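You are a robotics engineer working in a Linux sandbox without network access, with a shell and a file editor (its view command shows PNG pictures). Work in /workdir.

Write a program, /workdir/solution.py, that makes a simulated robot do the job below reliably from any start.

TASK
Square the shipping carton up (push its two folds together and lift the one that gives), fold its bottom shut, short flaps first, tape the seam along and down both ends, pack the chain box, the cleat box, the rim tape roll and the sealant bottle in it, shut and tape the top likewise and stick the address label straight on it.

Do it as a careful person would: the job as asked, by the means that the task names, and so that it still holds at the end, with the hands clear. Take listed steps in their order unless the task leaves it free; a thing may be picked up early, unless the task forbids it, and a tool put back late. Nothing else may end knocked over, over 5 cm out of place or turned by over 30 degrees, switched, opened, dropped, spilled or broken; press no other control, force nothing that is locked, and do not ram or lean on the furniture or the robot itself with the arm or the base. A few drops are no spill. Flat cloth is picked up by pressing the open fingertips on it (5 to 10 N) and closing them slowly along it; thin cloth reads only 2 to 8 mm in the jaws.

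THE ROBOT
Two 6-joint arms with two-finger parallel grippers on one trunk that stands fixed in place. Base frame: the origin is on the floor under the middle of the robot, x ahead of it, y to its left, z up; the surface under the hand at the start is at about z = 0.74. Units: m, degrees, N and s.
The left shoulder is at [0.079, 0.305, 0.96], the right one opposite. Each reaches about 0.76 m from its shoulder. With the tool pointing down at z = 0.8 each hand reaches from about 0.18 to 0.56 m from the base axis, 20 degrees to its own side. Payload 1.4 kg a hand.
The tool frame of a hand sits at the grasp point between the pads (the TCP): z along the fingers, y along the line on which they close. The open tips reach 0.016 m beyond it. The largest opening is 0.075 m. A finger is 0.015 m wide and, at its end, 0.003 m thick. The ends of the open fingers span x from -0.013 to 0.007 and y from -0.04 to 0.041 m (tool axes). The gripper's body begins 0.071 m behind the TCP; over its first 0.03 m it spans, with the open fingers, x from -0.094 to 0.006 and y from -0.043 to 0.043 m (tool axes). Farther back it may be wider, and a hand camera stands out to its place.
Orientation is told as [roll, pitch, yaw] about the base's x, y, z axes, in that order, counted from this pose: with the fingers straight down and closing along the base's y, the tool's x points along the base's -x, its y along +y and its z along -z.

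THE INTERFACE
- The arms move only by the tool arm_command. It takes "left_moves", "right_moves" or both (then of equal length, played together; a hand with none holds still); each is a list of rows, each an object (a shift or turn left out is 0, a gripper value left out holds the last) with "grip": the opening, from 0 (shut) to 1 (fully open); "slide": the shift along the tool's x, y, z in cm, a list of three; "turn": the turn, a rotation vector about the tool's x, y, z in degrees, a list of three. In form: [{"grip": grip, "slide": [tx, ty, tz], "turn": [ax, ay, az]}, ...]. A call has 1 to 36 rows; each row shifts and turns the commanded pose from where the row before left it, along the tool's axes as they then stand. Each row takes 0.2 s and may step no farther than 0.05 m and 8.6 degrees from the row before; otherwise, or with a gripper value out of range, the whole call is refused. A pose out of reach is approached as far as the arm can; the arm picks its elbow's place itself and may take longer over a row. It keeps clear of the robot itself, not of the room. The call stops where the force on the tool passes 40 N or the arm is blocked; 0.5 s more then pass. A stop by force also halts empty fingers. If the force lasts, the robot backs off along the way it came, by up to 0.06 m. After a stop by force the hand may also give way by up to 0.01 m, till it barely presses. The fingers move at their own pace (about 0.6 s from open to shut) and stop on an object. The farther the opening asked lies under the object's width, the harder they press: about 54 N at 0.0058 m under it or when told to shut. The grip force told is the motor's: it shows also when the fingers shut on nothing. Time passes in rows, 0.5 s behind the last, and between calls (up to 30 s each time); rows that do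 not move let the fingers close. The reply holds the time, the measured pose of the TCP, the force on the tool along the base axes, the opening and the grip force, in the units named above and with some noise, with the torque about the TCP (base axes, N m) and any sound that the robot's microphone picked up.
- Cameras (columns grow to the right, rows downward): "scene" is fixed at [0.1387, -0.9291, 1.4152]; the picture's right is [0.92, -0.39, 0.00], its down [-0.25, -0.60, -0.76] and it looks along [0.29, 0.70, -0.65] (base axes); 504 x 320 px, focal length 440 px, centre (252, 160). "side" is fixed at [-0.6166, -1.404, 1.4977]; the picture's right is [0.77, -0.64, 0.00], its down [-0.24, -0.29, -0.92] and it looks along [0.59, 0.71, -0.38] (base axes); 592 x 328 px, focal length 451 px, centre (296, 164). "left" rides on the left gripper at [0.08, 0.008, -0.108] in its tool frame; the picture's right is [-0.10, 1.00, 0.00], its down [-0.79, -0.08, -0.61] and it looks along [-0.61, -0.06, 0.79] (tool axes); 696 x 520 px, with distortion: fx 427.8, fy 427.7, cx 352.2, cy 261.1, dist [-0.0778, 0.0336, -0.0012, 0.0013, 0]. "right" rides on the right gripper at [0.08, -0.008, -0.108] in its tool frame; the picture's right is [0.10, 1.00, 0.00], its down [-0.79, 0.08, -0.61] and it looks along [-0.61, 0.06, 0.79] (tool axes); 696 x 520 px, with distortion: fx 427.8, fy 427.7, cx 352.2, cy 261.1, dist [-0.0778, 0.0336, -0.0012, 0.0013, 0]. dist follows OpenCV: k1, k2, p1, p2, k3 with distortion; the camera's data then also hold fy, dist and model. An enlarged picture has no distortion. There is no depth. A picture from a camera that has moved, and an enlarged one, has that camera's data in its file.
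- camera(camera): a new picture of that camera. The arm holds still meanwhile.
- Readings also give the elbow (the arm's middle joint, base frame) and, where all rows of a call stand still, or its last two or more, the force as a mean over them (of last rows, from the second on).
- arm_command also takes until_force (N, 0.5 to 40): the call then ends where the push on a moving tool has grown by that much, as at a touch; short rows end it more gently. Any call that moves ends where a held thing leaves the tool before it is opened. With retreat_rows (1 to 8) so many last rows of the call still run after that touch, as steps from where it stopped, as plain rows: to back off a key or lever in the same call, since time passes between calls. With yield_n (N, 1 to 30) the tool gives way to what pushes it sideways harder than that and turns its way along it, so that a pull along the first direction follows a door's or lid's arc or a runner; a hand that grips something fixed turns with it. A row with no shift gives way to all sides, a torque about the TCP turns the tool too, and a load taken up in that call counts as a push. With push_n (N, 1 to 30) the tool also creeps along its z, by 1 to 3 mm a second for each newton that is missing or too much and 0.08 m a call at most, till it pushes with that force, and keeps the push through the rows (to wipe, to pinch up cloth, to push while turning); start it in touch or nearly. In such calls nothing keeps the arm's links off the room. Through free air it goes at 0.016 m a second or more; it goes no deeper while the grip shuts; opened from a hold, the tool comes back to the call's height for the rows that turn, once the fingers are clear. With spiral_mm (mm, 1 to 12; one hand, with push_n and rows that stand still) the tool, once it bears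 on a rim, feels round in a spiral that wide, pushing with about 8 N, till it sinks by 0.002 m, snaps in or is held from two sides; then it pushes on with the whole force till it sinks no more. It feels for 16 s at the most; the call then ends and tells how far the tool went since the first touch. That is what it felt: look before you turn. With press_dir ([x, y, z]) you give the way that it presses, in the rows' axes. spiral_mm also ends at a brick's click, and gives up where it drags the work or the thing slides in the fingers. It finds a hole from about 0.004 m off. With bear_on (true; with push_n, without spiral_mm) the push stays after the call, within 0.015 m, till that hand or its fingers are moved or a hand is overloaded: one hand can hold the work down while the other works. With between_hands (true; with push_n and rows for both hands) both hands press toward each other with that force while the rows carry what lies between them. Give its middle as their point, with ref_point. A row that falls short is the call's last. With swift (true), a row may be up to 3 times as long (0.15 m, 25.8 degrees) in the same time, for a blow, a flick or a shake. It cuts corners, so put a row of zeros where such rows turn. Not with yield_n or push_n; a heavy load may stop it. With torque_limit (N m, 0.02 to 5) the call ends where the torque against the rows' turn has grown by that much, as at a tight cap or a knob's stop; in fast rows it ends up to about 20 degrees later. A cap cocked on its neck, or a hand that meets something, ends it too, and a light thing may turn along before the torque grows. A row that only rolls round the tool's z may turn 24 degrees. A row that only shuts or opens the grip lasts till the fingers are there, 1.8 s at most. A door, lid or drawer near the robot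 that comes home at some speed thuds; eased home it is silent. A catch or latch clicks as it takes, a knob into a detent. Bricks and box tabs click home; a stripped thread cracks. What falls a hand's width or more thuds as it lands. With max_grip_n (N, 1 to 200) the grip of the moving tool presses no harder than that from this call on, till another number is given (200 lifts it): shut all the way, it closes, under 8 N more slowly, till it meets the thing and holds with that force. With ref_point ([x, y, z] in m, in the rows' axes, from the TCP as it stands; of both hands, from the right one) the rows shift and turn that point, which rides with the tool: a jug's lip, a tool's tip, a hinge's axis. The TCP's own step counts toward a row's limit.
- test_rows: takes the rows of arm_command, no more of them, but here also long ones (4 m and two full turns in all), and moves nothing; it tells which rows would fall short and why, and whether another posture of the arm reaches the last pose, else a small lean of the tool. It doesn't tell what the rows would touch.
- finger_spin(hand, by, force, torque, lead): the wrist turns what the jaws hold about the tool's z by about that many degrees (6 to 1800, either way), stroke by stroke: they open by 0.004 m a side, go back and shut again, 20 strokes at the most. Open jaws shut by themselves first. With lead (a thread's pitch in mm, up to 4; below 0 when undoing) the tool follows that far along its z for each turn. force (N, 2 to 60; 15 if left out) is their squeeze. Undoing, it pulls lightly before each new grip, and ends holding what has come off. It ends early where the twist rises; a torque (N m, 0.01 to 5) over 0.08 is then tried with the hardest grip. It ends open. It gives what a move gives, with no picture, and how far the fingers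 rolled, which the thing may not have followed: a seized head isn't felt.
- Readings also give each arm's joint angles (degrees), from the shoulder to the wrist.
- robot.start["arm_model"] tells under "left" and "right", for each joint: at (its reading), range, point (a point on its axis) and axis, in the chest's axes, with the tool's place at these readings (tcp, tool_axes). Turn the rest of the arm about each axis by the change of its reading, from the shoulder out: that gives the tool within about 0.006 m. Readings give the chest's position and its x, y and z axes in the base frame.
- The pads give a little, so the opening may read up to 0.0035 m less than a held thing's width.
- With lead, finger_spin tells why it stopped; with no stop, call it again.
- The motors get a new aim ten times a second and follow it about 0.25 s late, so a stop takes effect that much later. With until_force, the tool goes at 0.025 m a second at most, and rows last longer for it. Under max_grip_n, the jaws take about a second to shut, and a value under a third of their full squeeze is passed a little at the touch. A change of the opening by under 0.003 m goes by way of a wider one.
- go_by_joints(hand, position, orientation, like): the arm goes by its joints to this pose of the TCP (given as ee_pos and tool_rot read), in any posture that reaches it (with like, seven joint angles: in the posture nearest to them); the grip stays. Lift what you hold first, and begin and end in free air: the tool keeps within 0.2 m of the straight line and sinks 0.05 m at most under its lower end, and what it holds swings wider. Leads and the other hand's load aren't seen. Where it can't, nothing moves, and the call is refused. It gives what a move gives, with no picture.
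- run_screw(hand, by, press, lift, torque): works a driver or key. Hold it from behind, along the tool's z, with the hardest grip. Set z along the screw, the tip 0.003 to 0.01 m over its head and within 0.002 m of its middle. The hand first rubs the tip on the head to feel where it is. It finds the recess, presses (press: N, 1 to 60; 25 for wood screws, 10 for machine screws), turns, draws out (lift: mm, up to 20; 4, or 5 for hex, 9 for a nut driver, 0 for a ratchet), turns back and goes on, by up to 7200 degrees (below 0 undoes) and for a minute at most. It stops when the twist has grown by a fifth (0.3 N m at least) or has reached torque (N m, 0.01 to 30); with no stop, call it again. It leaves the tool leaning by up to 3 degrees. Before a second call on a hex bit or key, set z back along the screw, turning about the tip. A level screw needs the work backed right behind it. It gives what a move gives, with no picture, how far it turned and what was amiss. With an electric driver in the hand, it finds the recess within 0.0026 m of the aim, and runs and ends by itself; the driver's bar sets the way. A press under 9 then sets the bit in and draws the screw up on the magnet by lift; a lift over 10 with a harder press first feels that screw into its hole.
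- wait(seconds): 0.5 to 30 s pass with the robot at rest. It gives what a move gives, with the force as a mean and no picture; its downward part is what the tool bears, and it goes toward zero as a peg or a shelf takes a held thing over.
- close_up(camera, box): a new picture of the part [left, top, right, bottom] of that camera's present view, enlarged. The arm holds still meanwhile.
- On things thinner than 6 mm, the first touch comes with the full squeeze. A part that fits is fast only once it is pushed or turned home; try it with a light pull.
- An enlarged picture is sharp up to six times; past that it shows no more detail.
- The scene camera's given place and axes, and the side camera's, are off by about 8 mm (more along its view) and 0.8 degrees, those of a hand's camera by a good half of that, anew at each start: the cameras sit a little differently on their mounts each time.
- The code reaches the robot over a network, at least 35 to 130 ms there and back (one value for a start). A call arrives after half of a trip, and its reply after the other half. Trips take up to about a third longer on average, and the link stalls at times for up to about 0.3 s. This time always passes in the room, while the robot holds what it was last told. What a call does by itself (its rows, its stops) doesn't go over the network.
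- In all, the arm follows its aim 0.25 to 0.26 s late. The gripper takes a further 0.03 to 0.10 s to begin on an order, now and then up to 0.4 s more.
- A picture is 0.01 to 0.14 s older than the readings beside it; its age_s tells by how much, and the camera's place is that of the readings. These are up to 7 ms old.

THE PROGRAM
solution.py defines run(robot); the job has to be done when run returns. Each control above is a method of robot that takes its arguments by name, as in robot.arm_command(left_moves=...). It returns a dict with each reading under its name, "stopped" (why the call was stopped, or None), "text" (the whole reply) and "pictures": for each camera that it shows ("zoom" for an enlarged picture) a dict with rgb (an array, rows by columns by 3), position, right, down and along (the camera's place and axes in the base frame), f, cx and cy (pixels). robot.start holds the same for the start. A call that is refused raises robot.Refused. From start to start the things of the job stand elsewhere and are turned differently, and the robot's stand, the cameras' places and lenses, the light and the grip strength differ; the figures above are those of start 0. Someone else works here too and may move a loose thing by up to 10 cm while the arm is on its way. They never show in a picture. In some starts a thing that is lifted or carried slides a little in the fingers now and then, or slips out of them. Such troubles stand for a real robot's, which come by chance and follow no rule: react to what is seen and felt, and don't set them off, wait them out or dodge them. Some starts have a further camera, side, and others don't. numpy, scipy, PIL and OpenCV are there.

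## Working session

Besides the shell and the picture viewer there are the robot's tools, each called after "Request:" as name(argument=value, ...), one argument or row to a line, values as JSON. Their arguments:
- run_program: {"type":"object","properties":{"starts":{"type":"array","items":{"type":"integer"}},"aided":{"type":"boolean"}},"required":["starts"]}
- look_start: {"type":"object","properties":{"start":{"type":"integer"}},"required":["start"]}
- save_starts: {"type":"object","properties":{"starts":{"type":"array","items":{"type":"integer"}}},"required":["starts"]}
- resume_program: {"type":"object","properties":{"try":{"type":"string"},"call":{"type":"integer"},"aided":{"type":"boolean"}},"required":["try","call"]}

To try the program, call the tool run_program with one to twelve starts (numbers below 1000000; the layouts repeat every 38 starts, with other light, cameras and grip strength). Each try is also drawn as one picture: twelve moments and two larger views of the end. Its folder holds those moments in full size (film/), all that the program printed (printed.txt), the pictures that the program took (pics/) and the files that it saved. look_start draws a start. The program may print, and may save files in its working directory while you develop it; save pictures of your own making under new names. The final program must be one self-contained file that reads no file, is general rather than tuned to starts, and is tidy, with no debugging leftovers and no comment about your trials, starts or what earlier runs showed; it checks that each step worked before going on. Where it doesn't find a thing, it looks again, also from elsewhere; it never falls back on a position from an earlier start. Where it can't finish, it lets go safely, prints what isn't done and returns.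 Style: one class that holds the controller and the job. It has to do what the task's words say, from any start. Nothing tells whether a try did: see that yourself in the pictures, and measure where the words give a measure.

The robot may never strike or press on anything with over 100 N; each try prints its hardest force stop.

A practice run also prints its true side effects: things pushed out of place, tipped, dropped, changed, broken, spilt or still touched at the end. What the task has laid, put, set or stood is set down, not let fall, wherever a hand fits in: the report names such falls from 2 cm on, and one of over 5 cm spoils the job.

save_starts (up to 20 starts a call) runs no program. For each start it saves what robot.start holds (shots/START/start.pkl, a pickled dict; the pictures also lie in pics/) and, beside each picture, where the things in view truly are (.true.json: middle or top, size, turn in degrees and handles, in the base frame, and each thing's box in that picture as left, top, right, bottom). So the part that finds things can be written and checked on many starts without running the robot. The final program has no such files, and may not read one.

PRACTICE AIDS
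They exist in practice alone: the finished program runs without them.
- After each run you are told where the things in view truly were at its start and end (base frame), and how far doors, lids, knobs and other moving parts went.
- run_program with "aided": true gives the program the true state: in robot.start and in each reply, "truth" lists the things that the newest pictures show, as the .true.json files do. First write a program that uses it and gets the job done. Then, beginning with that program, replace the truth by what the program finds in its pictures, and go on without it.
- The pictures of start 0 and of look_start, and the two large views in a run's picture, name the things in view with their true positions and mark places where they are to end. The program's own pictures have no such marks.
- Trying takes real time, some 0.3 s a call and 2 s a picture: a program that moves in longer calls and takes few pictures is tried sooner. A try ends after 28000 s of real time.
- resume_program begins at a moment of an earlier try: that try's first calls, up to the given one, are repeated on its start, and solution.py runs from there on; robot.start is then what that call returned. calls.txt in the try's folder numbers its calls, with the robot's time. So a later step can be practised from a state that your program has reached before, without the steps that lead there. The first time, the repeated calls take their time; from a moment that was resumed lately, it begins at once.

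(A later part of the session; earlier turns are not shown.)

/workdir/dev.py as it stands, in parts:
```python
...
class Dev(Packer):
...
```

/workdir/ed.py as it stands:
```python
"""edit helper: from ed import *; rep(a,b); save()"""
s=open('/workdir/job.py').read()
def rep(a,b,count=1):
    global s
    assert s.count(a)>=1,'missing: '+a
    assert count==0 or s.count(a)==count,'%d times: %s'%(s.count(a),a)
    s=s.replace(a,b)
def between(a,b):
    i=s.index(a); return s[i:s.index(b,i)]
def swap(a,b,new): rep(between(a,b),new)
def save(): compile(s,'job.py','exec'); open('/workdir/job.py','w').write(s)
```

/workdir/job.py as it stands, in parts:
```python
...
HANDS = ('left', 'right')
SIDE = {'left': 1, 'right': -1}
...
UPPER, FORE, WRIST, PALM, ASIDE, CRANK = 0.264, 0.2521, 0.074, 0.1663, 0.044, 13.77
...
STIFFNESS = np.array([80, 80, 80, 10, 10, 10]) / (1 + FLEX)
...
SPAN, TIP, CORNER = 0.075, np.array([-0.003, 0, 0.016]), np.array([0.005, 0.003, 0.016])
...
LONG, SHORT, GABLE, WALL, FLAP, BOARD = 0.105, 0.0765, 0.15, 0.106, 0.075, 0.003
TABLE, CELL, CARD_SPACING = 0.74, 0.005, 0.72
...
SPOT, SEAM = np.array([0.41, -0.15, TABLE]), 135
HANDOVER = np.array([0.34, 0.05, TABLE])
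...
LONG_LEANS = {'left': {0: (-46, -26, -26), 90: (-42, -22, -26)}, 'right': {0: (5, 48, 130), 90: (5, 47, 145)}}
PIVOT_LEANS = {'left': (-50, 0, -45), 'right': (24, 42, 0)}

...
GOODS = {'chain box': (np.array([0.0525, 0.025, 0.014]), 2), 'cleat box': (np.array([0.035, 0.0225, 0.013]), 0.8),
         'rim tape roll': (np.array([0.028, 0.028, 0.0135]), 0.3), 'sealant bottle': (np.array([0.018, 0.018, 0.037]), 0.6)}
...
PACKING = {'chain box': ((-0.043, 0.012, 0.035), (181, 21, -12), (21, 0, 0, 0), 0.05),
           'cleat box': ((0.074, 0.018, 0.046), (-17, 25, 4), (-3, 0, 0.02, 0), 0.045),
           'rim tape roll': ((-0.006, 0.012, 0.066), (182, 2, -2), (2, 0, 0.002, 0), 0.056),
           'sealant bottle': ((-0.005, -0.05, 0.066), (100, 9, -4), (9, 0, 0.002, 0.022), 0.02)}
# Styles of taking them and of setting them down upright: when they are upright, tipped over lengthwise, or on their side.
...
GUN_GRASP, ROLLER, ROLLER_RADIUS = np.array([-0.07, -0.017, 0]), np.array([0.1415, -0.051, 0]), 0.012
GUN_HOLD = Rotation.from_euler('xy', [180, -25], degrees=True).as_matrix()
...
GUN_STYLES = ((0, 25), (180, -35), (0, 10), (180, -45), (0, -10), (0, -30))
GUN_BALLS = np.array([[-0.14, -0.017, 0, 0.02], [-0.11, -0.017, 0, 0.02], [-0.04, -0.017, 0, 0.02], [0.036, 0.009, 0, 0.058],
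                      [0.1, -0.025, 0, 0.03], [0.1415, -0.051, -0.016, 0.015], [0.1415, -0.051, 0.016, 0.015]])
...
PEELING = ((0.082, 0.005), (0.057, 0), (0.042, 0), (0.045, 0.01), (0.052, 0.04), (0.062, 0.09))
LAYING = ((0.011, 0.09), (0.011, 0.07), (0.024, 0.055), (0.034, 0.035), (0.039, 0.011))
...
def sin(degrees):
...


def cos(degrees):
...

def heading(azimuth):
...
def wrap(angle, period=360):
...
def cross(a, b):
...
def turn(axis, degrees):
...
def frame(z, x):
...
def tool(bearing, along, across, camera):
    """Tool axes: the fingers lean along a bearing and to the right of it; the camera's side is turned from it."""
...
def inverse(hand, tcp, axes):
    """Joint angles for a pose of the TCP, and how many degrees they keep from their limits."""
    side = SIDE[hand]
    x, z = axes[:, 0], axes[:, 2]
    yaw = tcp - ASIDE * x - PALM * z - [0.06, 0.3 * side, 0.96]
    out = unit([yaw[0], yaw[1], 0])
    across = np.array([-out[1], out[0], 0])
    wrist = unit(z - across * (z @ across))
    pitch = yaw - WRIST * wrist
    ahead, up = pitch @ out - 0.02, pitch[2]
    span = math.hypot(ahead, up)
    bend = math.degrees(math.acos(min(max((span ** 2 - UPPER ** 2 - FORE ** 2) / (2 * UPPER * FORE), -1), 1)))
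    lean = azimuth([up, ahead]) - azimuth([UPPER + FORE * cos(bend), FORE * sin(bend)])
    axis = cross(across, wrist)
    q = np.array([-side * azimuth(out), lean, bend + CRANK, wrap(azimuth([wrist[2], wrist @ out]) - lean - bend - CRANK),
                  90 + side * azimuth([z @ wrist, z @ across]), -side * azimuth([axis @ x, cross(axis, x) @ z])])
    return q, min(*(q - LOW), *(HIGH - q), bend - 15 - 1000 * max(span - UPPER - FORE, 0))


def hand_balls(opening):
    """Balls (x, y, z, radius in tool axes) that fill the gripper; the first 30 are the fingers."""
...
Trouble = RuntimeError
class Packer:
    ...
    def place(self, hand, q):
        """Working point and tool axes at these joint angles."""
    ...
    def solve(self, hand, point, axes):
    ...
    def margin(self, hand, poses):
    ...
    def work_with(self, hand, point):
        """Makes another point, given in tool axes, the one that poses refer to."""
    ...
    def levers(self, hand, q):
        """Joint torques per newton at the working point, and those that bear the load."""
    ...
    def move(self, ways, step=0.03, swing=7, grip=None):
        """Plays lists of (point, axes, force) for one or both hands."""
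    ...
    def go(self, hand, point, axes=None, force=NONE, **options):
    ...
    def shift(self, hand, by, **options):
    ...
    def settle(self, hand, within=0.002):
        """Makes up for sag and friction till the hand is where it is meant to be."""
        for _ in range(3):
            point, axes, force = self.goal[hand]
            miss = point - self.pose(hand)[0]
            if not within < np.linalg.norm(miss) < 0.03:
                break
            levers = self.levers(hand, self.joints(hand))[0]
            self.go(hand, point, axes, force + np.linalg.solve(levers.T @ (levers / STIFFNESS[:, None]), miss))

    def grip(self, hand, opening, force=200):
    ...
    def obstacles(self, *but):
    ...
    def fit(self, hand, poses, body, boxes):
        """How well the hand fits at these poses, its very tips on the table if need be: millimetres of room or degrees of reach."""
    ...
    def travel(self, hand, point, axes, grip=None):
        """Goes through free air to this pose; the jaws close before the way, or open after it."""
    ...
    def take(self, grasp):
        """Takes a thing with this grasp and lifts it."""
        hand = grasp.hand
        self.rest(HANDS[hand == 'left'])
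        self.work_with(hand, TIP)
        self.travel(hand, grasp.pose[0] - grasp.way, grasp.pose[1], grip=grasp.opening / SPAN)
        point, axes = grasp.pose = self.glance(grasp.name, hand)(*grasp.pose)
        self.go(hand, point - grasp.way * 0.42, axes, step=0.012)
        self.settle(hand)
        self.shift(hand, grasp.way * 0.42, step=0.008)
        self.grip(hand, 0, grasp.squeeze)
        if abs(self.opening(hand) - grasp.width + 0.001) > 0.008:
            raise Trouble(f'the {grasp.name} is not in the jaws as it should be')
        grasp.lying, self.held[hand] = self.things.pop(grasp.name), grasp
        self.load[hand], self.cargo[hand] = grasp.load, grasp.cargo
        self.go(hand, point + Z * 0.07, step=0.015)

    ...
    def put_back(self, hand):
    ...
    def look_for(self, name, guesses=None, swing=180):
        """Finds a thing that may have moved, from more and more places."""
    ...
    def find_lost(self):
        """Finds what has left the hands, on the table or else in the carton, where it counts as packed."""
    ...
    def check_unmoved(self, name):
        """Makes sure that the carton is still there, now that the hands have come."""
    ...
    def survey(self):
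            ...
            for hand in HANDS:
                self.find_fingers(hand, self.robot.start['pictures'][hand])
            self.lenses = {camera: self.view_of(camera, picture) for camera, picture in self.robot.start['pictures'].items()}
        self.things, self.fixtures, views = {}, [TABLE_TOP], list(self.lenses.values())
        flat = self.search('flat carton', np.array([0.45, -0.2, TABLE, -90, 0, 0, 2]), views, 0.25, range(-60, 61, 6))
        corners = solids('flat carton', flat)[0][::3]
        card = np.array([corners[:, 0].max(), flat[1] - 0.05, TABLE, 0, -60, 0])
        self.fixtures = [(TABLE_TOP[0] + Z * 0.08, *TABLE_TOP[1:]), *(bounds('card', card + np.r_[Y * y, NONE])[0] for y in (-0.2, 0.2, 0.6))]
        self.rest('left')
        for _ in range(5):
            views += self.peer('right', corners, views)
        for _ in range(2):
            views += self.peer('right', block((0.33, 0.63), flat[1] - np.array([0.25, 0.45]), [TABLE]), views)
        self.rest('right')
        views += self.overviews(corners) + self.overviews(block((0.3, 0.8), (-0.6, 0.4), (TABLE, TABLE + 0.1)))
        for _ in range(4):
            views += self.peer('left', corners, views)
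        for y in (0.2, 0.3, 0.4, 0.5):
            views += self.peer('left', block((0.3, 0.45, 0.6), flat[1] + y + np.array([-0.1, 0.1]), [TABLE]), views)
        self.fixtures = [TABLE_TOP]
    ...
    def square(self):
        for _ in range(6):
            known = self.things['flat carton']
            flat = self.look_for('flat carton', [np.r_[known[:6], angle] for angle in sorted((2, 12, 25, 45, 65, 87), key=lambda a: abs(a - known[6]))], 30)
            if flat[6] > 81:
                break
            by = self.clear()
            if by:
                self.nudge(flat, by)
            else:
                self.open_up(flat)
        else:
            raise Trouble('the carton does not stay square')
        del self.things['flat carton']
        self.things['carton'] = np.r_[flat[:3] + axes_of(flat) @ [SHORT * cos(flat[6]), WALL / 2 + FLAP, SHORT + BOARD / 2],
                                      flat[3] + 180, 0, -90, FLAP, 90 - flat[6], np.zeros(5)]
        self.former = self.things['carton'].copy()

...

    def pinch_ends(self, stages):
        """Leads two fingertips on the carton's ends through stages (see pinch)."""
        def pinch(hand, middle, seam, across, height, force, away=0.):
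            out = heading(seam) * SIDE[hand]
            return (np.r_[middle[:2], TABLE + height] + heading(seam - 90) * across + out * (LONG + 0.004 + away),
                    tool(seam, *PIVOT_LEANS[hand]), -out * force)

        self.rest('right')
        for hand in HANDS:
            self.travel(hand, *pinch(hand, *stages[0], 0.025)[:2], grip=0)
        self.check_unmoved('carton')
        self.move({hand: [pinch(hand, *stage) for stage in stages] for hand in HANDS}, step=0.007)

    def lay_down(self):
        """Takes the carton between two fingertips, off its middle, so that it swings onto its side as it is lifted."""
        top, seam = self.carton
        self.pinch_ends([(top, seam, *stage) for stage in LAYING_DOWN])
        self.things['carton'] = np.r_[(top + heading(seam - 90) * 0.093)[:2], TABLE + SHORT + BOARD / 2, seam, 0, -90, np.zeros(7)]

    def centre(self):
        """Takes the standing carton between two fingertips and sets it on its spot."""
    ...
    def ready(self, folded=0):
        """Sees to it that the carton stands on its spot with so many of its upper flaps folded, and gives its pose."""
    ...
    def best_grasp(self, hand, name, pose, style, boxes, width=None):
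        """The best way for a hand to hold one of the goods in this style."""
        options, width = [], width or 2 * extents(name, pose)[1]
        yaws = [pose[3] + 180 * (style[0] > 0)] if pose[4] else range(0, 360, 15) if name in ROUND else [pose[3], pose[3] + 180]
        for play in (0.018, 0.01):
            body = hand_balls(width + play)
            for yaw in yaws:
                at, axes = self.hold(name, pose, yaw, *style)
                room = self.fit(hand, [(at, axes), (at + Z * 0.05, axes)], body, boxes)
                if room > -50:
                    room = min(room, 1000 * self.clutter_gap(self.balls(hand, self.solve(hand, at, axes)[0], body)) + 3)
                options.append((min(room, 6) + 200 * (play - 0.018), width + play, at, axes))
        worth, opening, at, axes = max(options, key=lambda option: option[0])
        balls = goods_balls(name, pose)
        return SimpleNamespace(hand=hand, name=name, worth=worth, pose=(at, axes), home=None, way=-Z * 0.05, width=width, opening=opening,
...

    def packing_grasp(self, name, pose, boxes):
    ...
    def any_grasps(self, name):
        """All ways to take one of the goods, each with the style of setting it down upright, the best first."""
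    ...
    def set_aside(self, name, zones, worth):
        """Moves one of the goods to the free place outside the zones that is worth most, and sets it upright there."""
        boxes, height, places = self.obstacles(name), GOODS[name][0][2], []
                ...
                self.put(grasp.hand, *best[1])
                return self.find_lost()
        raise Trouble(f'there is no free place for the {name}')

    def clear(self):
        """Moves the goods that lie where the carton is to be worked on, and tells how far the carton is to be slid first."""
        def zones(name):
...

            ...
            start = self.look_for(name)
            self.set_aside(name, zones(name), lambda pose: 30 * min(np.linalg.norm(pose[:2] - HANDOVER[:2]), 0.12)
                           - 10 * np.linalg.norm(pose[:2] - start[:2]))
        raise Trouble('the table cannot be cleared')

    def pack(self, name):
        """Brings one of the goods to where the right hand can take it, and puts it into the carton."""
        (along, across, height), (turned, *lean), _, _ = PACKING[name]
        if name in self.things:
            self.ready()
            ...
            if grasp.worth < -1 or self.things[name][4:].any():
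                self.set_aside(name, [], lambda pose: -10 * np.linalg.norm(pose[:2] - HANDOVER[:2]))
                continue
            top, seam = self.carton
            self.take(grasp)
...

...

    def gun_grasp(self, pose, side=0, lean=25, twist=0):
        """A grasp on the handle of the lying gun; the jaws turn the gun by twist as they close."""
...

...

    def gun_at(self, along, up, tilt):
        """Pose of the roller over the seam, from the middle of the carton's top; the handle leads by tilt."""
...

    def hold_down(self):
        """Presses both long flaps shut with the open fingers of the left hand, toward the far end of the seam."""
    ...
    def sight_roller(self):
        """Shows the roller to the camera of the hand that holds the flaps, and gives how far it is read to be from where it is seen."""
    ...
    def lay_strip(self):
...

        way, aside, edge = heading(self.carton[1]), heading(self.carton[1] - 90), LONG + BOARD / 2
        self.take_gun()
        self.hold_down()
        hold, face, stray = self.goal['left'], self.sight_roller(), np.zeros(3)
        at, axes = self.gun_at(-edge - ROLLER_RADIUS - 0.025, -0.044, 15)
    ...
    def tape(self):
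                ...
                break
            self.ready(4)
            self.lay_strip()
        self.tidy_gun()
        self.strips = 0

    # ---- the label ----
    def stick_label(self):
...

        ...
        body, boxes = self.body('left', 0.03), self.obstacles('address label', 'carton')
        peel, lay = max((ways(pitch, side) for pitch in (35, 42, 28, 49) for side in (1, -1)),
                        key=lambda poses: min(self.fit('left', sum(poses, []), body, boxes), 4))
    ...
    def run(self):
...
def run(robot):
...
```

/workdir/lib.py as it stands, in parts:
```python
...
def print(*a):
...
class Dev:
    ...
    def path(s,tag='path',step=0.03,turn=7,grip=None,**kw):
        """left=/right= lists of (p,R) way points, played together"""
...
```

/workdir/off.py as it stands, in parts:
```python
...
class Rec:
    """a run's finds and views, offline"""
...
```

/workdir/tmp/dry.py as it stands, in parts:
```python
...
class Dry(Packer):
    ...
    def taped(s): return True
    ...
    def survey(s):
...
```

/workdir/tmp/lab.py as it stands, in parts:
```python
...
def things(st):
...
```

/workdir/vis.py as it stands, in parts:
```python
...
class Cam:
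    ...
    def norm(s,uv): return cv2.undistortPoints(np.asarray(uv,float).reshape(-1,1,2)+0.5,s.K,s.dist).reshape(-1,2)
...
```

```bash
cd /workdir; cat > e1.py <<'E'
from ed import *
rep("bend - 15 - 1000 * max(span - UPPER - FORE, 0))","bend - 21 - 1000 * max(span - UPPER - FORE, 0))")
rep("np.linalg.solve(levers.T @ (levers / STIFFNESS[:, None]), miss))","np.linalg.solve(levers.T @ (levers / STIFFNESS[:, None]) + np.eye(3) / 2500, miss))")
rep("room = self.fit(hand, [(at, axes), (at + Z * 0.05, axes)], body, boxes)","room = self.fit(hand, [(at, axes), (at + Z * 0.07, axes)], body, boxes)")
swap("        self.go(hand, point - grasp.way * 0.42","        grasp.lying, self.held",'''        if self.margin(hand, [(point + Z * 0.06, axes)]) < -3:
            raise Trouble(f'the {grasp.name} lies too far off for this grasp')
        self.go(hand, point - grasp.way * 0.42, axes, step=0.012)
        self.settle(hand)
        self.shift(hand, grasp.way * 0.42, step=0.008)
        self.grip(hand, 0, grasp.squeeze)
        for _ in range(2):
            if self.opening(hand) > grasp.width + 0.004:
                self.grip(hand, grasp.opening / SPAN)
                self.shift(hand, Z * 0.004)
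                self.grip(hand, 0, grasp.squeeze)
        if abs(self.opening(hand) - grasp.width + 0.001) > 0.008:
            raise Trouble(f'the {grasp.name} is not in the jaws as it should be')
''')
rep('''        """Takes a thing with this grasp and lifts it."""''','''        """Takes a thing with this grasp, or a little higher if the jaws meet a wider part, and lifts it."""''')
rep("((-0.005, -0.05, 0.066), (100, 9, -4), (9, 0, 0.002, 0.022), 0.02)","((-0.005, -0.05, 0.068), (100, 9, -4), (9, 0, 0.002, 0.024), 0.02)")
swap("    def pinch_ends(","    def lay_down(",'''    def pinch_ends(self, stages):
        """Leads two fingertips on the carton's ends through stages (see pinch)."""
        def pinch(hand, twist, middle, seam, across, height, force, away=0.):
            out, (*lean, camera) = heading(seam) * SIDE[hand], PIVOT_LEANS[hand]
            return (np.r_[middle[:2], TABLE + height] + heading(seam - 90) * across + out * (LONG + 0.004 + away),
                    tool(seam, *lean, camera + twist), -out * force)

        ways = {hand: max(([pinch(hand, twist, *stage) for stage in ((*stages[0], 0.025), *stages)] for twist in (0, -20, 20, -40, 40)),
                          key=lambda way: min(self.margin(hand, way), 2)) for hand in HANDS}
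        self.rest('right')
        for hand in HANDS:
            self.travel(hand, *ways[hand][0][:2], grip=0)
        self.check_unmoved('carton')
        self.move(ways, step=0.007)

''')
swap("    def gun_grasp(","    def gun_at(",'''    def gun_grasp(self, pose, side=0, lean=25, twist=0, cant=0):
        """A grasp on the handle of the lying gun; as they close, the jaws turn the gun by twist and roll it by cant."""
        hold, opening = tool(side, lean, 0, 0), 0.05 if cant else SPAN
        axes = turn(Z, pose[3] + twist) @ turn(X, cant) @ hold
        at, way = np.r_[pose[:2], TABLE + 0.029] + turn(Z, pose[3]) @ GUN_GRASP + axes @ TIP, axes[:, 2] * 0.08
        worth = self.fit('right', [(at, axes), (at - way, axes), (at + Z * 0.06, axes)], hand_balls(opening),
                         [part[1:] for part in self.obstacles('tape gun')])
        return SimpleNamespace(hand='right', name='tape gun', worth=worth, pose=(at, axes), home=None, way=way, width=0.022, opening=opening,
                               play=0.04, squeeze=200, cargo=np.c_[(GUN_BALLS[:, :3] - GUN_GRASP) @ hold, GUN_BALLS[:, 3]],
                               load=(4.5, (X * 0.02 - GUN_GRASP) @ hold))

    def working_grasp(self, pose):
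        return max((self.gun_grasp(pose, twist=twist) for twist in range(0, 25, 4)), key=lambda grasp: min(grasp.worth, 2))

    def gun_yard(self, yaw):
        """A pose of the gun that is well inside the table and well within reach."""
        return np.array([max(self.front + 0.12, 0.39), -0.47, TABLE + 0.029, yaw, 0, 0])

    def pass_yard(self):
        """Carries the gun, level and low, to where it is swung up and down, for it can be picked up again from there."""
        point, axes = self.gun_grasp(self.gun_yard(60)).pose
        self.travel('right', point + Z * 0.07 + axes @ (self.point['right'] - TIP), axes)

    def fetch_gun(self):
        """Takes the gun in whatever way the hand can, and lays it at home or else better than it lay; tells whether that could be done."""
        lying, options = self.things['tape gun'], []
        places = [(0, self.gun_home), *((2 + abs(yaw - 40) / 30, self.gun_yard(yaw)) for yaw in range(-110, 221, 30))]
        for style in GUN_STYLES:
            worth, grasp = max(((min(grasp.worth, 3) - (abs(twist) + 2 * abs(cant)) / 40, grasp) for twist in (0, -25, 25)
                                for cant in (0, -15, 15, -30, 30) for grasp in [self.gun_grasp(lying, *style, twist, cant)]), key=lambda pair: pair[0])
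            for cost, pose in places:
                there = self.gun_grasp(pose, *style, 12 * (not cost))
                if min(grasp.worth, there.worth) > -1:
                    options.append((worth + min(there.worth, 3) / 3 - cost, grasp, there))
        if options:
            _, grasp, there = max(options, key=lambda option: option[0])
            grasp.home = there.pose
            self.take(grasp)
            self.put_back('right')
        return bool(options)

    def take_gun(self):
        self.work_with('right', TIP)
        for _ in range(4):
            grasp, home = self.working_grasp(self.look_for('tape gun')), self.working_grasp(self.gun_home)
            if grasp.worth > min(home.worth, 2) - 3:
                grasp.home = home.pose
                self.take(grasp)
                self.pass_yard()
                return self.work_with('right', (ROLLER - GUN_GRASP) @ GUN_HOLD)
            if not self.fetch_gun():
                break
        raise Trouble('the tape gun lies out of reach')

    def tidy_gun(self):
        """Sees to it that the gun lies where it was found; tells whether it does."""
        for _ in range(4):
            off = self.look_for('tape gun') - self.gun_home
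            if np.linalg.norm(off[:2]) < 0.04 and abs(wrap(off[3])) < 25:
                return True
            if not self.fetch_gun():
                break
        return False

''')
rep("""        self.rest('left')
        self.put_back('right')
""","""        self.rest('left')
        self.pass_yard()
        self.put_back('right')
""")
rep("""        self.tidy_gun()
        self.strips = 0
""","""        if not self.tidy_gun():
            self.undone.append('put the tape gun back in its place')
        self.strips = 0
""")
rep("""        self.take_gun()
        self.hold_down()
""","""        self.take_gun()
        self.hold_down()
""")
save()
E
python3 e1.py; cat > tmp/sc.py <<'E'
from off import *
import job
R=Rec('070_start15'); P=R.P; P.__dict__.update(pickle.load(open('runs/070_start15/state6.pkl','rb'))); P.point={h:TIP for h in HANDS}
for h in HANDS: P.errors[h]=np.zeros(15)
class Stop(Exception): pass
def tr(f,ev,arg):
    if f.f_code.co_name!='pinch_ends': return None
    if ev=='exception': global W; W=f.f_locals['ways']
    return tr
def rest(h): raise Stop
P.rest=rest
for foot in (.075,0):
  print('foot',foot)
  for seam in (95,110,125,135,145,160,175):
    row=[]
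    for dx,dy in ((0,0),(.06,0),(-.06,0),(0,.06),(0,-.06),(.05,.05),(-.05,-.05)):
        P.things['carton']=np.r_[SPOT+[dx,dy,0],seam,0,0,foot,np.zeros(6)]
        sys.settrace(tr)
        try: P.centre()
        except Stop: pass
        sys.settrace(None); row.append('%4d/%-4d'%tuple(P.margin(h,W[h]) for h in HANDS))
    print(seam,*row)
P.things['carton']=np.r_[SPOT,SEAM,0,0,.075,np.zeros(6)]
for front in (.24,.35):
    P.front=front; print('yard',[ (y,round(P.gun_grasp(P.gun_yard(y)).worth)) for y in (20,40,60,80,100)])
for home in ((.45,-.68),(.45,-.53),(.5,-.63),(.56,-.58),(.56,-.53),(.56,-.63),(.5,-.47)):
    g=np.array([*home,.769,10,0,0]); print(home,[round(P.gun_grasp(g,twist=t).worth,1) for t in range(0,25,4)])
P.take=lambda g:0; P.put_back=lambda h:0; P.front=.345
for p in ((.633,-.535),(.6,-.51),(.55,-.5),(.45,-.5),(.4,-.42)):
    row=[]
    for yaw in range(0,360,30):
        P.things['tape gun']=np.array([*p,.769,yaw,0,0]); row.append('W' if P.working_grasp(P.things['tape gun']).worth>-1 else 'f' if P.fetch_gun() else '-')
    print(p,''.join(row))
E
time ./py tmp/sc.py
```

```text
foot 0.075
95   34/29     29/29     40/21     24/25     41/29     22/26     44/29  
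110   45/29     46/29     36/29     38/29     46/29     45/29     46/29  
125   42/29     46/29     36/29     32/29     46/29     42/29     46/29  
135   46/29     46/11     41/29     34/29     46/18     42/27     46/26  
145   46/14     46/-27    46/25     39/26     46/5      46/8      46/13  
160   46/-34    46/-92    44/2      46/-23    42/-50    46/-74    44/-5  
175   36/-87    31/-147   34/-28    41/-84     5/-96    43/-134    7/-45 
foot 0
95   34/27     29/34     38/15     24/24     39/35     22/26     39/24  
110   39/39     39/39     29/33     31/39     39/39     39/39     39/39  
125   36/39     39/39     29/39     25/39     39/39     36/39     39/39  
135   39/39     39/19     35/39     27/39     39/31     36/33     39/39  
145   39/24     39/-9     39/37     33/33     39/9      39/6      39/25  
160   39/-26    39/-85    39/14     39/-4     39/-43    39/-66    39/3   
175   39/-80    39/-140   38/-21    39/-77    13/-89    39/-128   21/-38 
yard [(20, 9), (40, 30), (60, 17), (80, -55), (100, -110)]
yard [(20, -53), (40, 20), (60, 10), (80, -111), (100, -168)]
(0.45, -0.68) [np.float64(5.7), np.float64(10.3), np.float64(14.8), 12.9, 3.3, -61.6, -83.4]
(0.45, -0.53) [np.float64(-56.2), np.float64(-51.4), np.float64(3.4), np.float64(8.1), np.float64(12.7), np.float64(17.3), np.float64(21.8)]
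(0.5, -0.63) [np.float64(-53.3), np.float64(1.3), np.float64(6.0), np.float64(10.6), np.float64(15.1), 14.5, 5.5]
(0.56, -0.58) [np.float64(-63.5), np.float64(-58.8), np.float64(-54.1), np.float64(0.5), np.float64(5.2), np.float64(9.8), np.float64(14.3)]
(0.56, -0.53) [np.float64(-68.3), np.float64(-63.6), np.float64(-58.9), np.float64(-54.2), np.float64(0.5), np.float64(5.2), np.float64(9.8)]
(0.56, -0.63) [np.float64(-59.3), np.float64(-54.6), np.float64(0.0), np.float64(4.6), -51.0, -66.7, -85.7]
(0.5, -0.47) [np.float64(-69.4), np.float64(-64.5), np.float64(-59.7), np.float64(-54.9), np.float64(-50.1), np.float64(4.7), np.float64(9.3)]
(0.633, -0.535) fff----fffff
(0.6, -0.51) fWfff-fffWff
(0.55, -0.5) fWfffffffWff
(0.45, -0.5) WWWfffffWfff
(0.4, -0.42) WWWfffffffff
real	0m11.461s
user	0m11.271s
sys	0m0.111s
```

```bash
cd /workdir; cat > e1.py <<'E'
from ed import *
swap("        def pinch(hand, twist, middle","        self.rest('right')\n        for hand in HANDS:\n            self.travel(hand, *ways",'''        def pinch(hand, lean, middle, seam, across, height, force, away=0.):
            out = heading(seam) * SIDE[hand]
            return (np.r_[middle[:2], TABLE + height] + heading(seam - 90) * across + out * (LONG + 0.004 + away),
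                    tool(seam, *lean), -out * force)

        ways = {hand: max(([pinch(hand, lean, *stage) for stage in ((*stages[0], 0.025), *stages)] for lean in PIVOT_LEANS[hand]),
                          key=lambda way: min(self.margin(hand, way), 2)) for hand in HANDS}
''')
rep("PIVOT_LEANS = {'left': (-50, 0, -45), 'right': (24, 42, 0)}","PIVOT_LEANS = {'left': [(-50, 0, -45)], 'right': [(24, 42, 0), (24, 42, -30), (14, 48, -15), (14, 48, -40), (4, 54, -30)]}")
save()
E
python3 e1.py; sed -i '/^P.things\[.carton.\]=np.r_\[SPOT,SEAM/,$d' tmp/sc.py; ./py tmp/sc.py | tail -8; cat tmp/dry.py | head -50
```

```text
foot 0
95   34/27     29/34     38/15     24/24     39/35     22/26     39/24  
110   39/39     39/39     29/33     31/39     39/39     39/39     39/39  
125   36/39     39/39     29/39     25/39     39/39     36/39     39/39  
135   39/39     39/19     35/39     27/39     39/31     36/33     39/39  
145   39/24     39/23     39/37     33/33     39/9      39/10     39/25  
160   39/17     39/13     39/14     39/25     39/9      39/27     39/4   
175   39/8      39/-63    38/14     39/16     13/-21    39/-44    21/4   
from off import *
import job,traceback
SC=pickle.load(open('tmp/scene.pkl','rb'))
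def shift_of(st):
    g=SC[st]['gun']; d=np.round((g[:2]-[.505,-.58])/.05)*.05
    return np.r_[{16:(0,0),24:(-.05,-.05)}.get(st,d),0]
class Dry(Packer):
    def __init__(s,st):
        S=pickle.load(open(f'shots/{st}/start.pkl','rb')); s.st=st
        super().__init__(SimpleNamespace(start=S,Refused=ValueError)); s.reading=dict(S); s.notes={}; s.title=''; s.carries=[]; s.rows=0; s.wid=None
        s.lenses={c:s.view_of(c,S['pictures'][c]) for c in HANDS}
    def call(s,control,**kw):
        s.heard+='rip'
        for h in HANDS:
            p,R=s.goal[h][:2]; s.reading[h+'_ee_pos']=p-R@s.point[h]; s.reading[h+'_tool_rot']=Rotation.from_matrix(R@DOWN).as_euler('xyz',degrees=True)
            for r in kw.get(h+'_moves',[]):
                if 'grip' in r: s.reading[h+'_grip_width']=max(r['grip']*.075,s.wid or 0); assert 0<=r['grip']<=1,r
        s.rows+=max(len(kw.get(h+'_moves',[])) for h in HANDS)+2.5
        s.reading['t']=s.rows*.2; s.reading['stopped']=None; s.reading['text']=''; return s.reading
    def grip(s,h,o,*a):
        f=sys._getframe(1); s.wid=f.f_locals['grasp'].width if f.f_code.co_name=='take' else 0
        super().grip(h,o,*a); s.wid=None
    def note(s,k,v,lim):
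        if v<lim and v<s.notes.get((s.title,k),99): s.notes[s.title,k]=v
    def aim(s,h,p,R,F):
        f=sys._getframe(2)
        while f.f_code.co_name in('go','shift','move','<dictcomp>','push','roll','settle'): f=f.f_back
        q,m=s.solve(h,p,R); s.note(h[0]+"J%d@%s"%(1+np.minimum(q-LOW,HIGH-q).argmin(),f.f_code.co_name),m,2)
        L,b=s.levers(h,q); s.note(h[0]+'trail',-np.abs(np.degrees((L@F+b)/STIFFNESS)).max(),-13.5)
        balls=s.balls(h,q,s.body(h))
        for k,pose in s.things.items():
            if 'carton' in k or k==s.target: continue
            s.note(h[0]+'-'+k.split()[-1 if 'tape' in k else 0]+'@%d'%f.f_lineno,box_gaps(balls,stack(bounds(k,pose))).min()*1000,2)
        return super().aim(h,p,R,F)
    target=None
    def picture(s,h): return SimpleNamespace(camera=h,joints=s.joints(h))
    def overviews(s,p): return []
    def find(s,name,views,guesses,*a):
        s.things[name]=guesses[0].copy(); s.target=name; s.lost.discard(name)
        if name=='carton':
            for k,pose in s.things.items():
                if k!='carton':
                    cs=solids('carton',guesses[0])[0]; cs=np.vstack([cs,(cs[:,None]+cs[None]).reshape(-1,3)/2])
                    s.note('carton-'+k,box_gaps(np.insert(cs,3,0,axis=1),stack(bounds(k,pose))).min()*1000,12)
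        return True
    def check_unmoved(s,n): pass
    def taped(s): return True
    def shows_inside(s,n): return np.linalg.norm((s.things[n]-s.things['carton'][:6])[:2])<.1
    def glance(s,n,h): return lambda p,R:(p,R)
    def nudge(s,f,by): s.carries.append('nudge%+.2f'%by); super().nudge(f,by)
```

```bash
cd /workdir; sed -n '50,100p' tmp/dry.py; ls runs | grep 070 | paste -sd' '; nproc; free -g | head -2
```

```text
    def nudge(s,f,by): s.carries.append('nudge%+.2f'%by); super().nudge(f,by)
    def joints(s,h): return inverse(h,*s.read_pose(h))[0]
    def take(s,g): s.target=g.name; super().take(g)
    def put(s,h,point,axes,over=.06,*a):
        g=s.held[h]; s.target=g.name
        s.carries.append(h[0]+g.name[:2]+('' if over>.1 else '%.0f'%(wrap(azimuth(axes[:,1])+90-s.gun_home[3])) if g.name=='tape gun' else '(%.2f,%.2f)'%tuple(point[:2]))); super().put(h,point,axes,over,*a)
    def survey(s):
        T=things(s.st); d=shift_of(s.st); c=T['shipping carton']
        s.things={'flat carton':np.r_[c['centre'][:2],TABLE,c['yaw'],0,0,2],'card':np.r_[d+[.6825,-.24,TABLE],0,-60,0],'tape gun':SC[s.st]['gun']}
        for k in (*GOODS,'address label'): s.things[k]=np.r_[T[k]['centre'],T[k]['yaw'],0,0]
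        s.fixtures+=bounds('card',s.things['card']+np.r_[Y*.72,NONE]); s.front=.25+d[0]; s.gun_home=s.things['tape gun']
        cells=block(np.arange(0,1,CELL),np.arange(-.8,.8,CELL),[TABLE]).reshape(200,-1,3)-d
        bad=((abs(cells[...,0]-.5)<.055)&(abs(cells[...,1]-.345)<.065))|((cells[...,1]>.43)&(cells[...,0]>.42))
        s.bare=cv2.distanceTransform((~bad).astype(np.uint8),cv2.DIST_L2,5)*CELL
        f=s.things['flat carton']; u,v=heading(f[3]),heading(f[3]+90); gaps=[]
        for th in (90,135):
            pts=np.array([f[:3]-u*.105+v*b+(u*cos(th)+Z*sin(th))*a for a in np.linspace(0,.15,16) for b in np.linspace(-.128,.128,15)])
            gaps.append(box_gaps(np.insert(pts,3,0,axis=1),stack(bounds('address label',s.things['address label']))).min()*1000)
    last=99
    def steps(s): return super().steps()[:s.last+1]
    def attempt(s,title,step):
        s.title=''.join(w[0] for w in title.split()) if len(title)>16 else title
        try: step(); return True
        except Trouble as e: s.notes[s.title,str(e)+str([f.lineno for f in traceback.extract_tb(e.__traceback__)[1:]])]=0; return False
if __name__=='__main__':
    job.print=lambda *a:None; Dry.last=int(sys.argv.pop(1))
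    for st in map(int,sys.argv[1:]):
        t=time.time(); D=Dry(st); D.run()
        print(st,'%.0fs cpu %.0fs sim'%(time.time()-t,D.rows*.2),' '.join(D.carries),'|','; '.join('%s:%s %.0f'%(*k,v) for k,v in D.notes.items()),flush=True)
070_start0 070_start12 070_start14 070_start15 070_start16 070_start23 070_start24 070_start26 070_start28 070_start29 070_start37 070_start4
2
               total        used        free      shared  buff/cache   available
Mem:               3           0           3           0           0           3
```

```bash
cd /workdir; python3 - <<'E'
s=open('/workdir/tmp/dry.py').read()
s=s.replace("    def taped(s): return True\n","    def taped(s): return True\n    def sight_roller(s): s.travel('right',*s.gun_at(-.117,.04,15)); return np.zeros(3)\n")
s=s.replace("'push','roll','settle'","'push','roll','lead','stroke','hop','settle'")
s=s.replace("s.wid=f.f_locals['grasp'].width if f.f_code.co_name=='take' else 0","s.wid=f.f_locals['grasp'].width if f.f_code.co_name=='take' else 0")
open('/workdir/tmp/dry.py','w').write(s)
E
(timeout 570 ./py tmp/dry.py 15 $(seq 0 2 37) > tmp/d0.txt 2>&1 &) ; timeout 570 ./py tmp/dry.py 15 $(seq 1 2 37) > tmp/d1.txt 2>&1; sleep 5; cat tmp/d0.txt tmp/d1.txt | sort -n | sed 's/^\([0-9]*\) .*sim/\1/; s/([^)]*)//g' | cut -c1-260
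```

```text
0 lch lcl rri rse rta0 lch rch rcl rri rse rta0 | stcu:rtrail -14; sioih:rJ4@stand_up 0; sioih:rJ4@travel 2
1 lse lri rta8 lch rch rcl lri rri lse rse rta8 | 
2 lse rta12 lch rch lcl rcl lri rri rse rta12 | 
3 lcl rta12 lch rch lcl rcl lri rri lse rse rta12 | 
4 lch lse rcl rta0 lch rch rcl rri rse rta0 | stcu:l-address@1199 -12; stcu:l-address@1207 -3; stcu:rtrail -14; stcu:l-address@1212 -3; stcu:l-address@1224 -3; stcu:l-address@1228 -3; stcu:l-address@1229 -10; sioih:rJ4@stand_up 0; sioih:rJ4@travel 1
5 lcl lse lri nudge-0.03 rta8 lch rch lcl rcl rri rse rta8 | make room:rJ4@travel 0
6 lri nudge-0.06 rta4 lch rch lcl rcl rri rse rta4 | stcu:rtrail -14
7 rse lcl rta8 lch rch lcl rcl lri rri rse rta8 | stcu:rtrail -14; sioih:rJ4@stand_up 0; sioih:rJ4@travel 1
8 lse rta20 lch rch lcl rcl lri rri lse rse rta20 | 
9 lch lri lse nudge+0.09 rta8 lch rch lcl rcl lri rri rse rta8 | 
10 lch rcl rta4 rch lcl rcl rri lse rse rta4 | stcu:rtrail -15; sioih:rJ4@stand_up 0; sioih:rJ4@travel 1
11 lri lse rta0 lch rch lcl rcl lri rri rse rta0 | 
12 lcl rse lri nudge-0.09 lcl nudge-0.06 rta0 lch rch lcl rcl lri rri rse rta0 | sioih:rJ4@stand_up 0; sioih:rJ4@travel 1
13 lse rta0 lch rch lcl rcl lri rri rse rta0 | sioih:carton-card -1
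14 lch lse nudge-0.09 lch lcl lse nudge-0.09 rta8 lch rch lcl rcl rri rri lse rse rta8 | stcu:ltrail -14
15 lch lse nudge-0.06 rta12 lch rch lcl rcl lri rri lse rse rta12 | stcu:rtrail -16; sioih:rJ4@stand_up 0; sioih:rJ4@travel 1
16 lcl lri lse nudge-0.06 rta8 lch rch lcl rcl rri lse rse rta8 | stcu:rtrail -14; sioih:rJ4@stand_up 0; sioih:rJ4@travel 2
17 lch rcl rse rta4 lch rch rcl lri rri rse rse rta4 | sioih:rJ4@stand_up 0; sioih:rJ4@travel 1; ptsb:rJ4@travel 0; ptsb:rJ6@travel 2
18 lse rri rta8 lch rch lcl rcl rri rri lse rse rta8 | stcu:ltrail -14; sioih:carton-card 9
19 lcl lri rse rta0 lch rch lcl rcl rri rse rta0 | sioih:rJ4@stand_up 0; sioih:rJ4@travel 1
20 lcl lse rta12 lch rch lcl rcl lri rri lse rse rta12 | 
21 rri rta4 lch rch lcl rcl lri rri lse rse rta4 | sioih:rJ4@stand_up 0; sioih:rJ4@travel 1
22 lch lri lse rta0 lch rch rcl lri rri lse rse rta0 | sioih:carton-card 4
23 lse lri rta8 lch rch rcl lri rri rse rta8 | stcu:r-gun@1204 -0; stcu:r-gun@1207 -0; stcu:rtrail -15
24 lri lse lcl nudge+0.06 rta0 lch rch lcl rcl rri rse rta0 | make room:l-address@700 -1; stcu:rtrail -14; sioih:rJ4@stand_up 0; sioih:rJ4@travel 1; ptcb:l-address@666 -2; ptcb:l-address@668 2
25 lch lse lcl rri nudge-0.09 rta4 lch rch lcl rcl lri rri rse rta4 | sioih:rJ4@stand_up 0; sioih:rJ4@travel 1
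26 lse lri nudge-0.03 rta16 lch rch lcl rcl lri rri rse rta16 | stcu:rtrail -16; stcu:ltrail -14
27 rse rta8 | stcu:rtrail -14; sioih:rJ4@stand_up 0; sioih:rJ4@travel 1; ptcb:there is no free place for the chain box[1490, 1458] 0
29 rse lcl nudge-0.03 rta16 lch rch lcl rcl rri rri rse rta16 | stcu:rtrail -14; sioih:rJ4@stand_up 0; sioih:rJ4@travel 1; stlo:the left arm cannot reach far enough[1790, 1751, 637] 0
```

```bash
cd /workdir; (timeout 400 ./py tmp/dry.py 15 28 30 32 34 36 31 33 35 37 > tmp/d0.txt 2>&1 &) ; cat > tmp/x.py <<'E'
from dry import *
job.print=lambda *a:None
for st in range(38):
    D=Dry(st); D.survey(); fed=D.things['address label']; ahead=heading(fed[3]+90); D.things.pop('flat carton')
    for k in GOODS: D.things.pop(k)
    def pinch(way, pitch, side): return frame(way * cos(pitch) - Z * sin(pitch), cross(way, Z) * side)
    way=heading(SEAM); place=SPOT+Z*(WALL+.0015)+heading(SEAM-90)*.037
    r={(p,sd):(round(D.margin('left',[(fed[:3]-ahead*b+Z*u,pinch(ahead,p,sd)) for b,u in PEELING])),round(D.margin('left',[(place+way*a+Z*u,pinch(-way,p,sd)) for a,u in LAYING]))) for p in (21,28,35,42,49) for sd in (1,-1)}
    best=max(r,key=lambda k:min(r[k])); 
    if min(r[best])<12: print(st,fed[:4],{k:v for k,v in r.items() if k[1]==best[1]})
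D=Dry(27); Dry.last=7; D.run(); print({k:v[:4] for k,v in D.things.items()}); print([(g.hand,round(g.worth,1),st) for g,st in D.any_grasps('chain box')[:6]], D.packing_grasp('chain box',D.things['chain box'],D.obstacles('chain box')).worth)
E
./py tmp/x.py
```

```text
29 [  0.705   0.097   0.815 -58.   ] {(21, 1): (-14, 28), (28, 1): (-20, 28), (35, 1): (-25, 29), (42, 1): (-27, 29), (49, 1): (-28, 29)}
{'card': array([ 0.7325, -0.29  ,  0.74  ,  0.    ]), 'chain box': array([  0.405,   0.226,   0.754, 106.   ]), 'cleat box': array([  0.575,  -0.045,   0.753, 148.   ]), 'rim tape roll': array([   0.465,    0.083,    0.753, -171.   ]), 'address label': array([  0.722,   0.013,   0.815, -83.   ]), 'sealant bottle': array([ 0.335,  0.12 ,  0.777, -9.   ]), 'carton': array([  0.41,  -0.15,   0.74, 135.  ]), 'tape gun': array([ 0.5519, -0.6131,  0.769 , 11.6117])}
[('left', 6.0, (0, 0, 0, 0.001)), ('left', 5.6, (-15, 0, 0, 0.001)), ('left', 5.6, (15, 0, 0, 0.001)), ('left', 5.2, (-30, 0, 0, 0.001)), ('left', 4.5, (0, 0, 0, 0.001)), ('left', 4.1, (-15, 0, 0, 0.001))] -99.24805117530738
```

```bash
cd /workdir; cat > e1.py <<'E'
from ed import *
rep('''and sets it upright there."""''','''and sets it upright there; tells whether
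        there was such a place."""''')
rep("""                return self.find_lost()
        raise Trouble(f'there is no free place for the {name}')
""","""                self.find_lost()
                return True
        return False
""")
swap("            self.set_aside(name, zones(name)","        raise Trouble('the table cannot be cleared')",'''            if not self.set_aside(name, zones(name), lambda pose: 30 * min(np.linalg.norm(pose[:2] - HANDOVER[:2]), 0.12)
                                  - 10 * np.linalg.norm(pose[:2] - start[:2])):
                break
''')
rep("""                self.set_aside(name, [], lambda pose: -10 * np.linalg.norm(pose[:2] - HANDOVER[:2]))
                continue
""","""                if not self.set_aside(name, [], nearness):
                    other = max(set(GOODS) & set(self.things) - {name} or {name}, key=lambda other: nearness(self.things[other]))
                    self.look_for(other)
                    self.set_aside(other, [(HANDOVER, np.eye(3), np.array([0.14, 0.11, 0.3]))], nearness)
                continue
""")
rep('''        (along, across, height), (turned, *lean), _, _ = PACKING[name]
''','''        def nearness(pose):
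            return -10 * np.linalg.norm(pose[:2] - HANDOVER[:2])

        (along, across, height), (turned, *lean), _, _ = PACKING[name]
''')
rep("""        for _ in range(5):
            if name not in self.things:""","""        for _ in range(6):
            if name not in self.things:""")
swap("        def pinch(way, pitch, side):","        self.ready(4)\n        fed",'''        def pinch(way, pitch, side, slant):
            return frame(way * cos(pitch) - Z * sin(pitch), cross(way, Z) * side) @ turn(Y, slant)

        def ways(slant, pitch, side):
            peel, lay = pinch(ahead, pitch, side, slant), pinch(-way, pitch, side, slant)
            return ([(fed[:3] - ahead * back + Z * up, peel) for back, up in PEELING],
                    [(place + way * along + Z * up, lay) for along, up in LAYING])

''')
rep("""max((ways(pitch, side) for pitch in (35, 42, 28, 49) for side in (1, -1)),""","""max(itertools.starmap(ways, itertools.product((0, 12, -12, 24, -24), (35, 42, 28, 49), (1, -1))),""")
save()
E
python3 e1.py; timeout 400 ./py tmp/dry.py 15 27 29 > tmp/d1.txt 2>&1; sleep 150; cat tmp/d0.txt tmp/d1.txt | sort -n | sed 's/^\([0-9]*\) .*sim/\1/; s/([^)]*)//g; s/sioih:rJ4@[a-z_]* [0-9];*//g' | cut -c1-260
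```

```text
27 rse rta8 lse lch rch rcl rcl lri rri lse rse rta8 | stcu:rtrail -14;  
28 rcl rse lch rri nudge-0.03 rta8 lch rch rcl lri rri rse rta8 | stcu:r-gun@1204 -3; stcu:r-gun@1207 -1; stcu:rtrail -15; sioih:carton-card 8;  
29 rse lcl nudge-0.03 rta16 lch rch lcl rcl rri rri rse rta16 | stcu:rtrail -14;  
30 lcl rri nudge-0.09 rta8 lch rch lcl rcl rri lse rse rta8 | make room:rJ4@travel 2;  
31 lse lcl rta4 lch rch rcl lri rri lse rse rta4 | 
32 lri lcl rch nudge-0.09 lcl nudge-0.03 rta12 rch lcl rcl rri lse rse rta12 |  
33 lri rcl rta4 lch rch rcl rri lse rse rta4 | 
34 lse nudge-0.03 rta0 lch rch lcl rcl rri lse rse rta0 | make room:rJ4@travel 1; stcu:rtrail -14
35 lch lcl lse nudge+0.03 rta4 lch rch lcl rcl lri rri lse rse rta4 |  
36 lcl lri nudge-0.09 rta20 lch rch lcl rcl lri rri lse rse rta20 | stcu:rtrail -16; stcu:ltrail -14
```

```bash
cd /workdir
cat > solution.py <<'E'
import sys; sys.path.insert(0,'/workdir')
from dev import *
def run(robot):
    Dev(robot,tries=4).run()
E
cp job.py tmp/job_074.py
```

```text
(no output)
```

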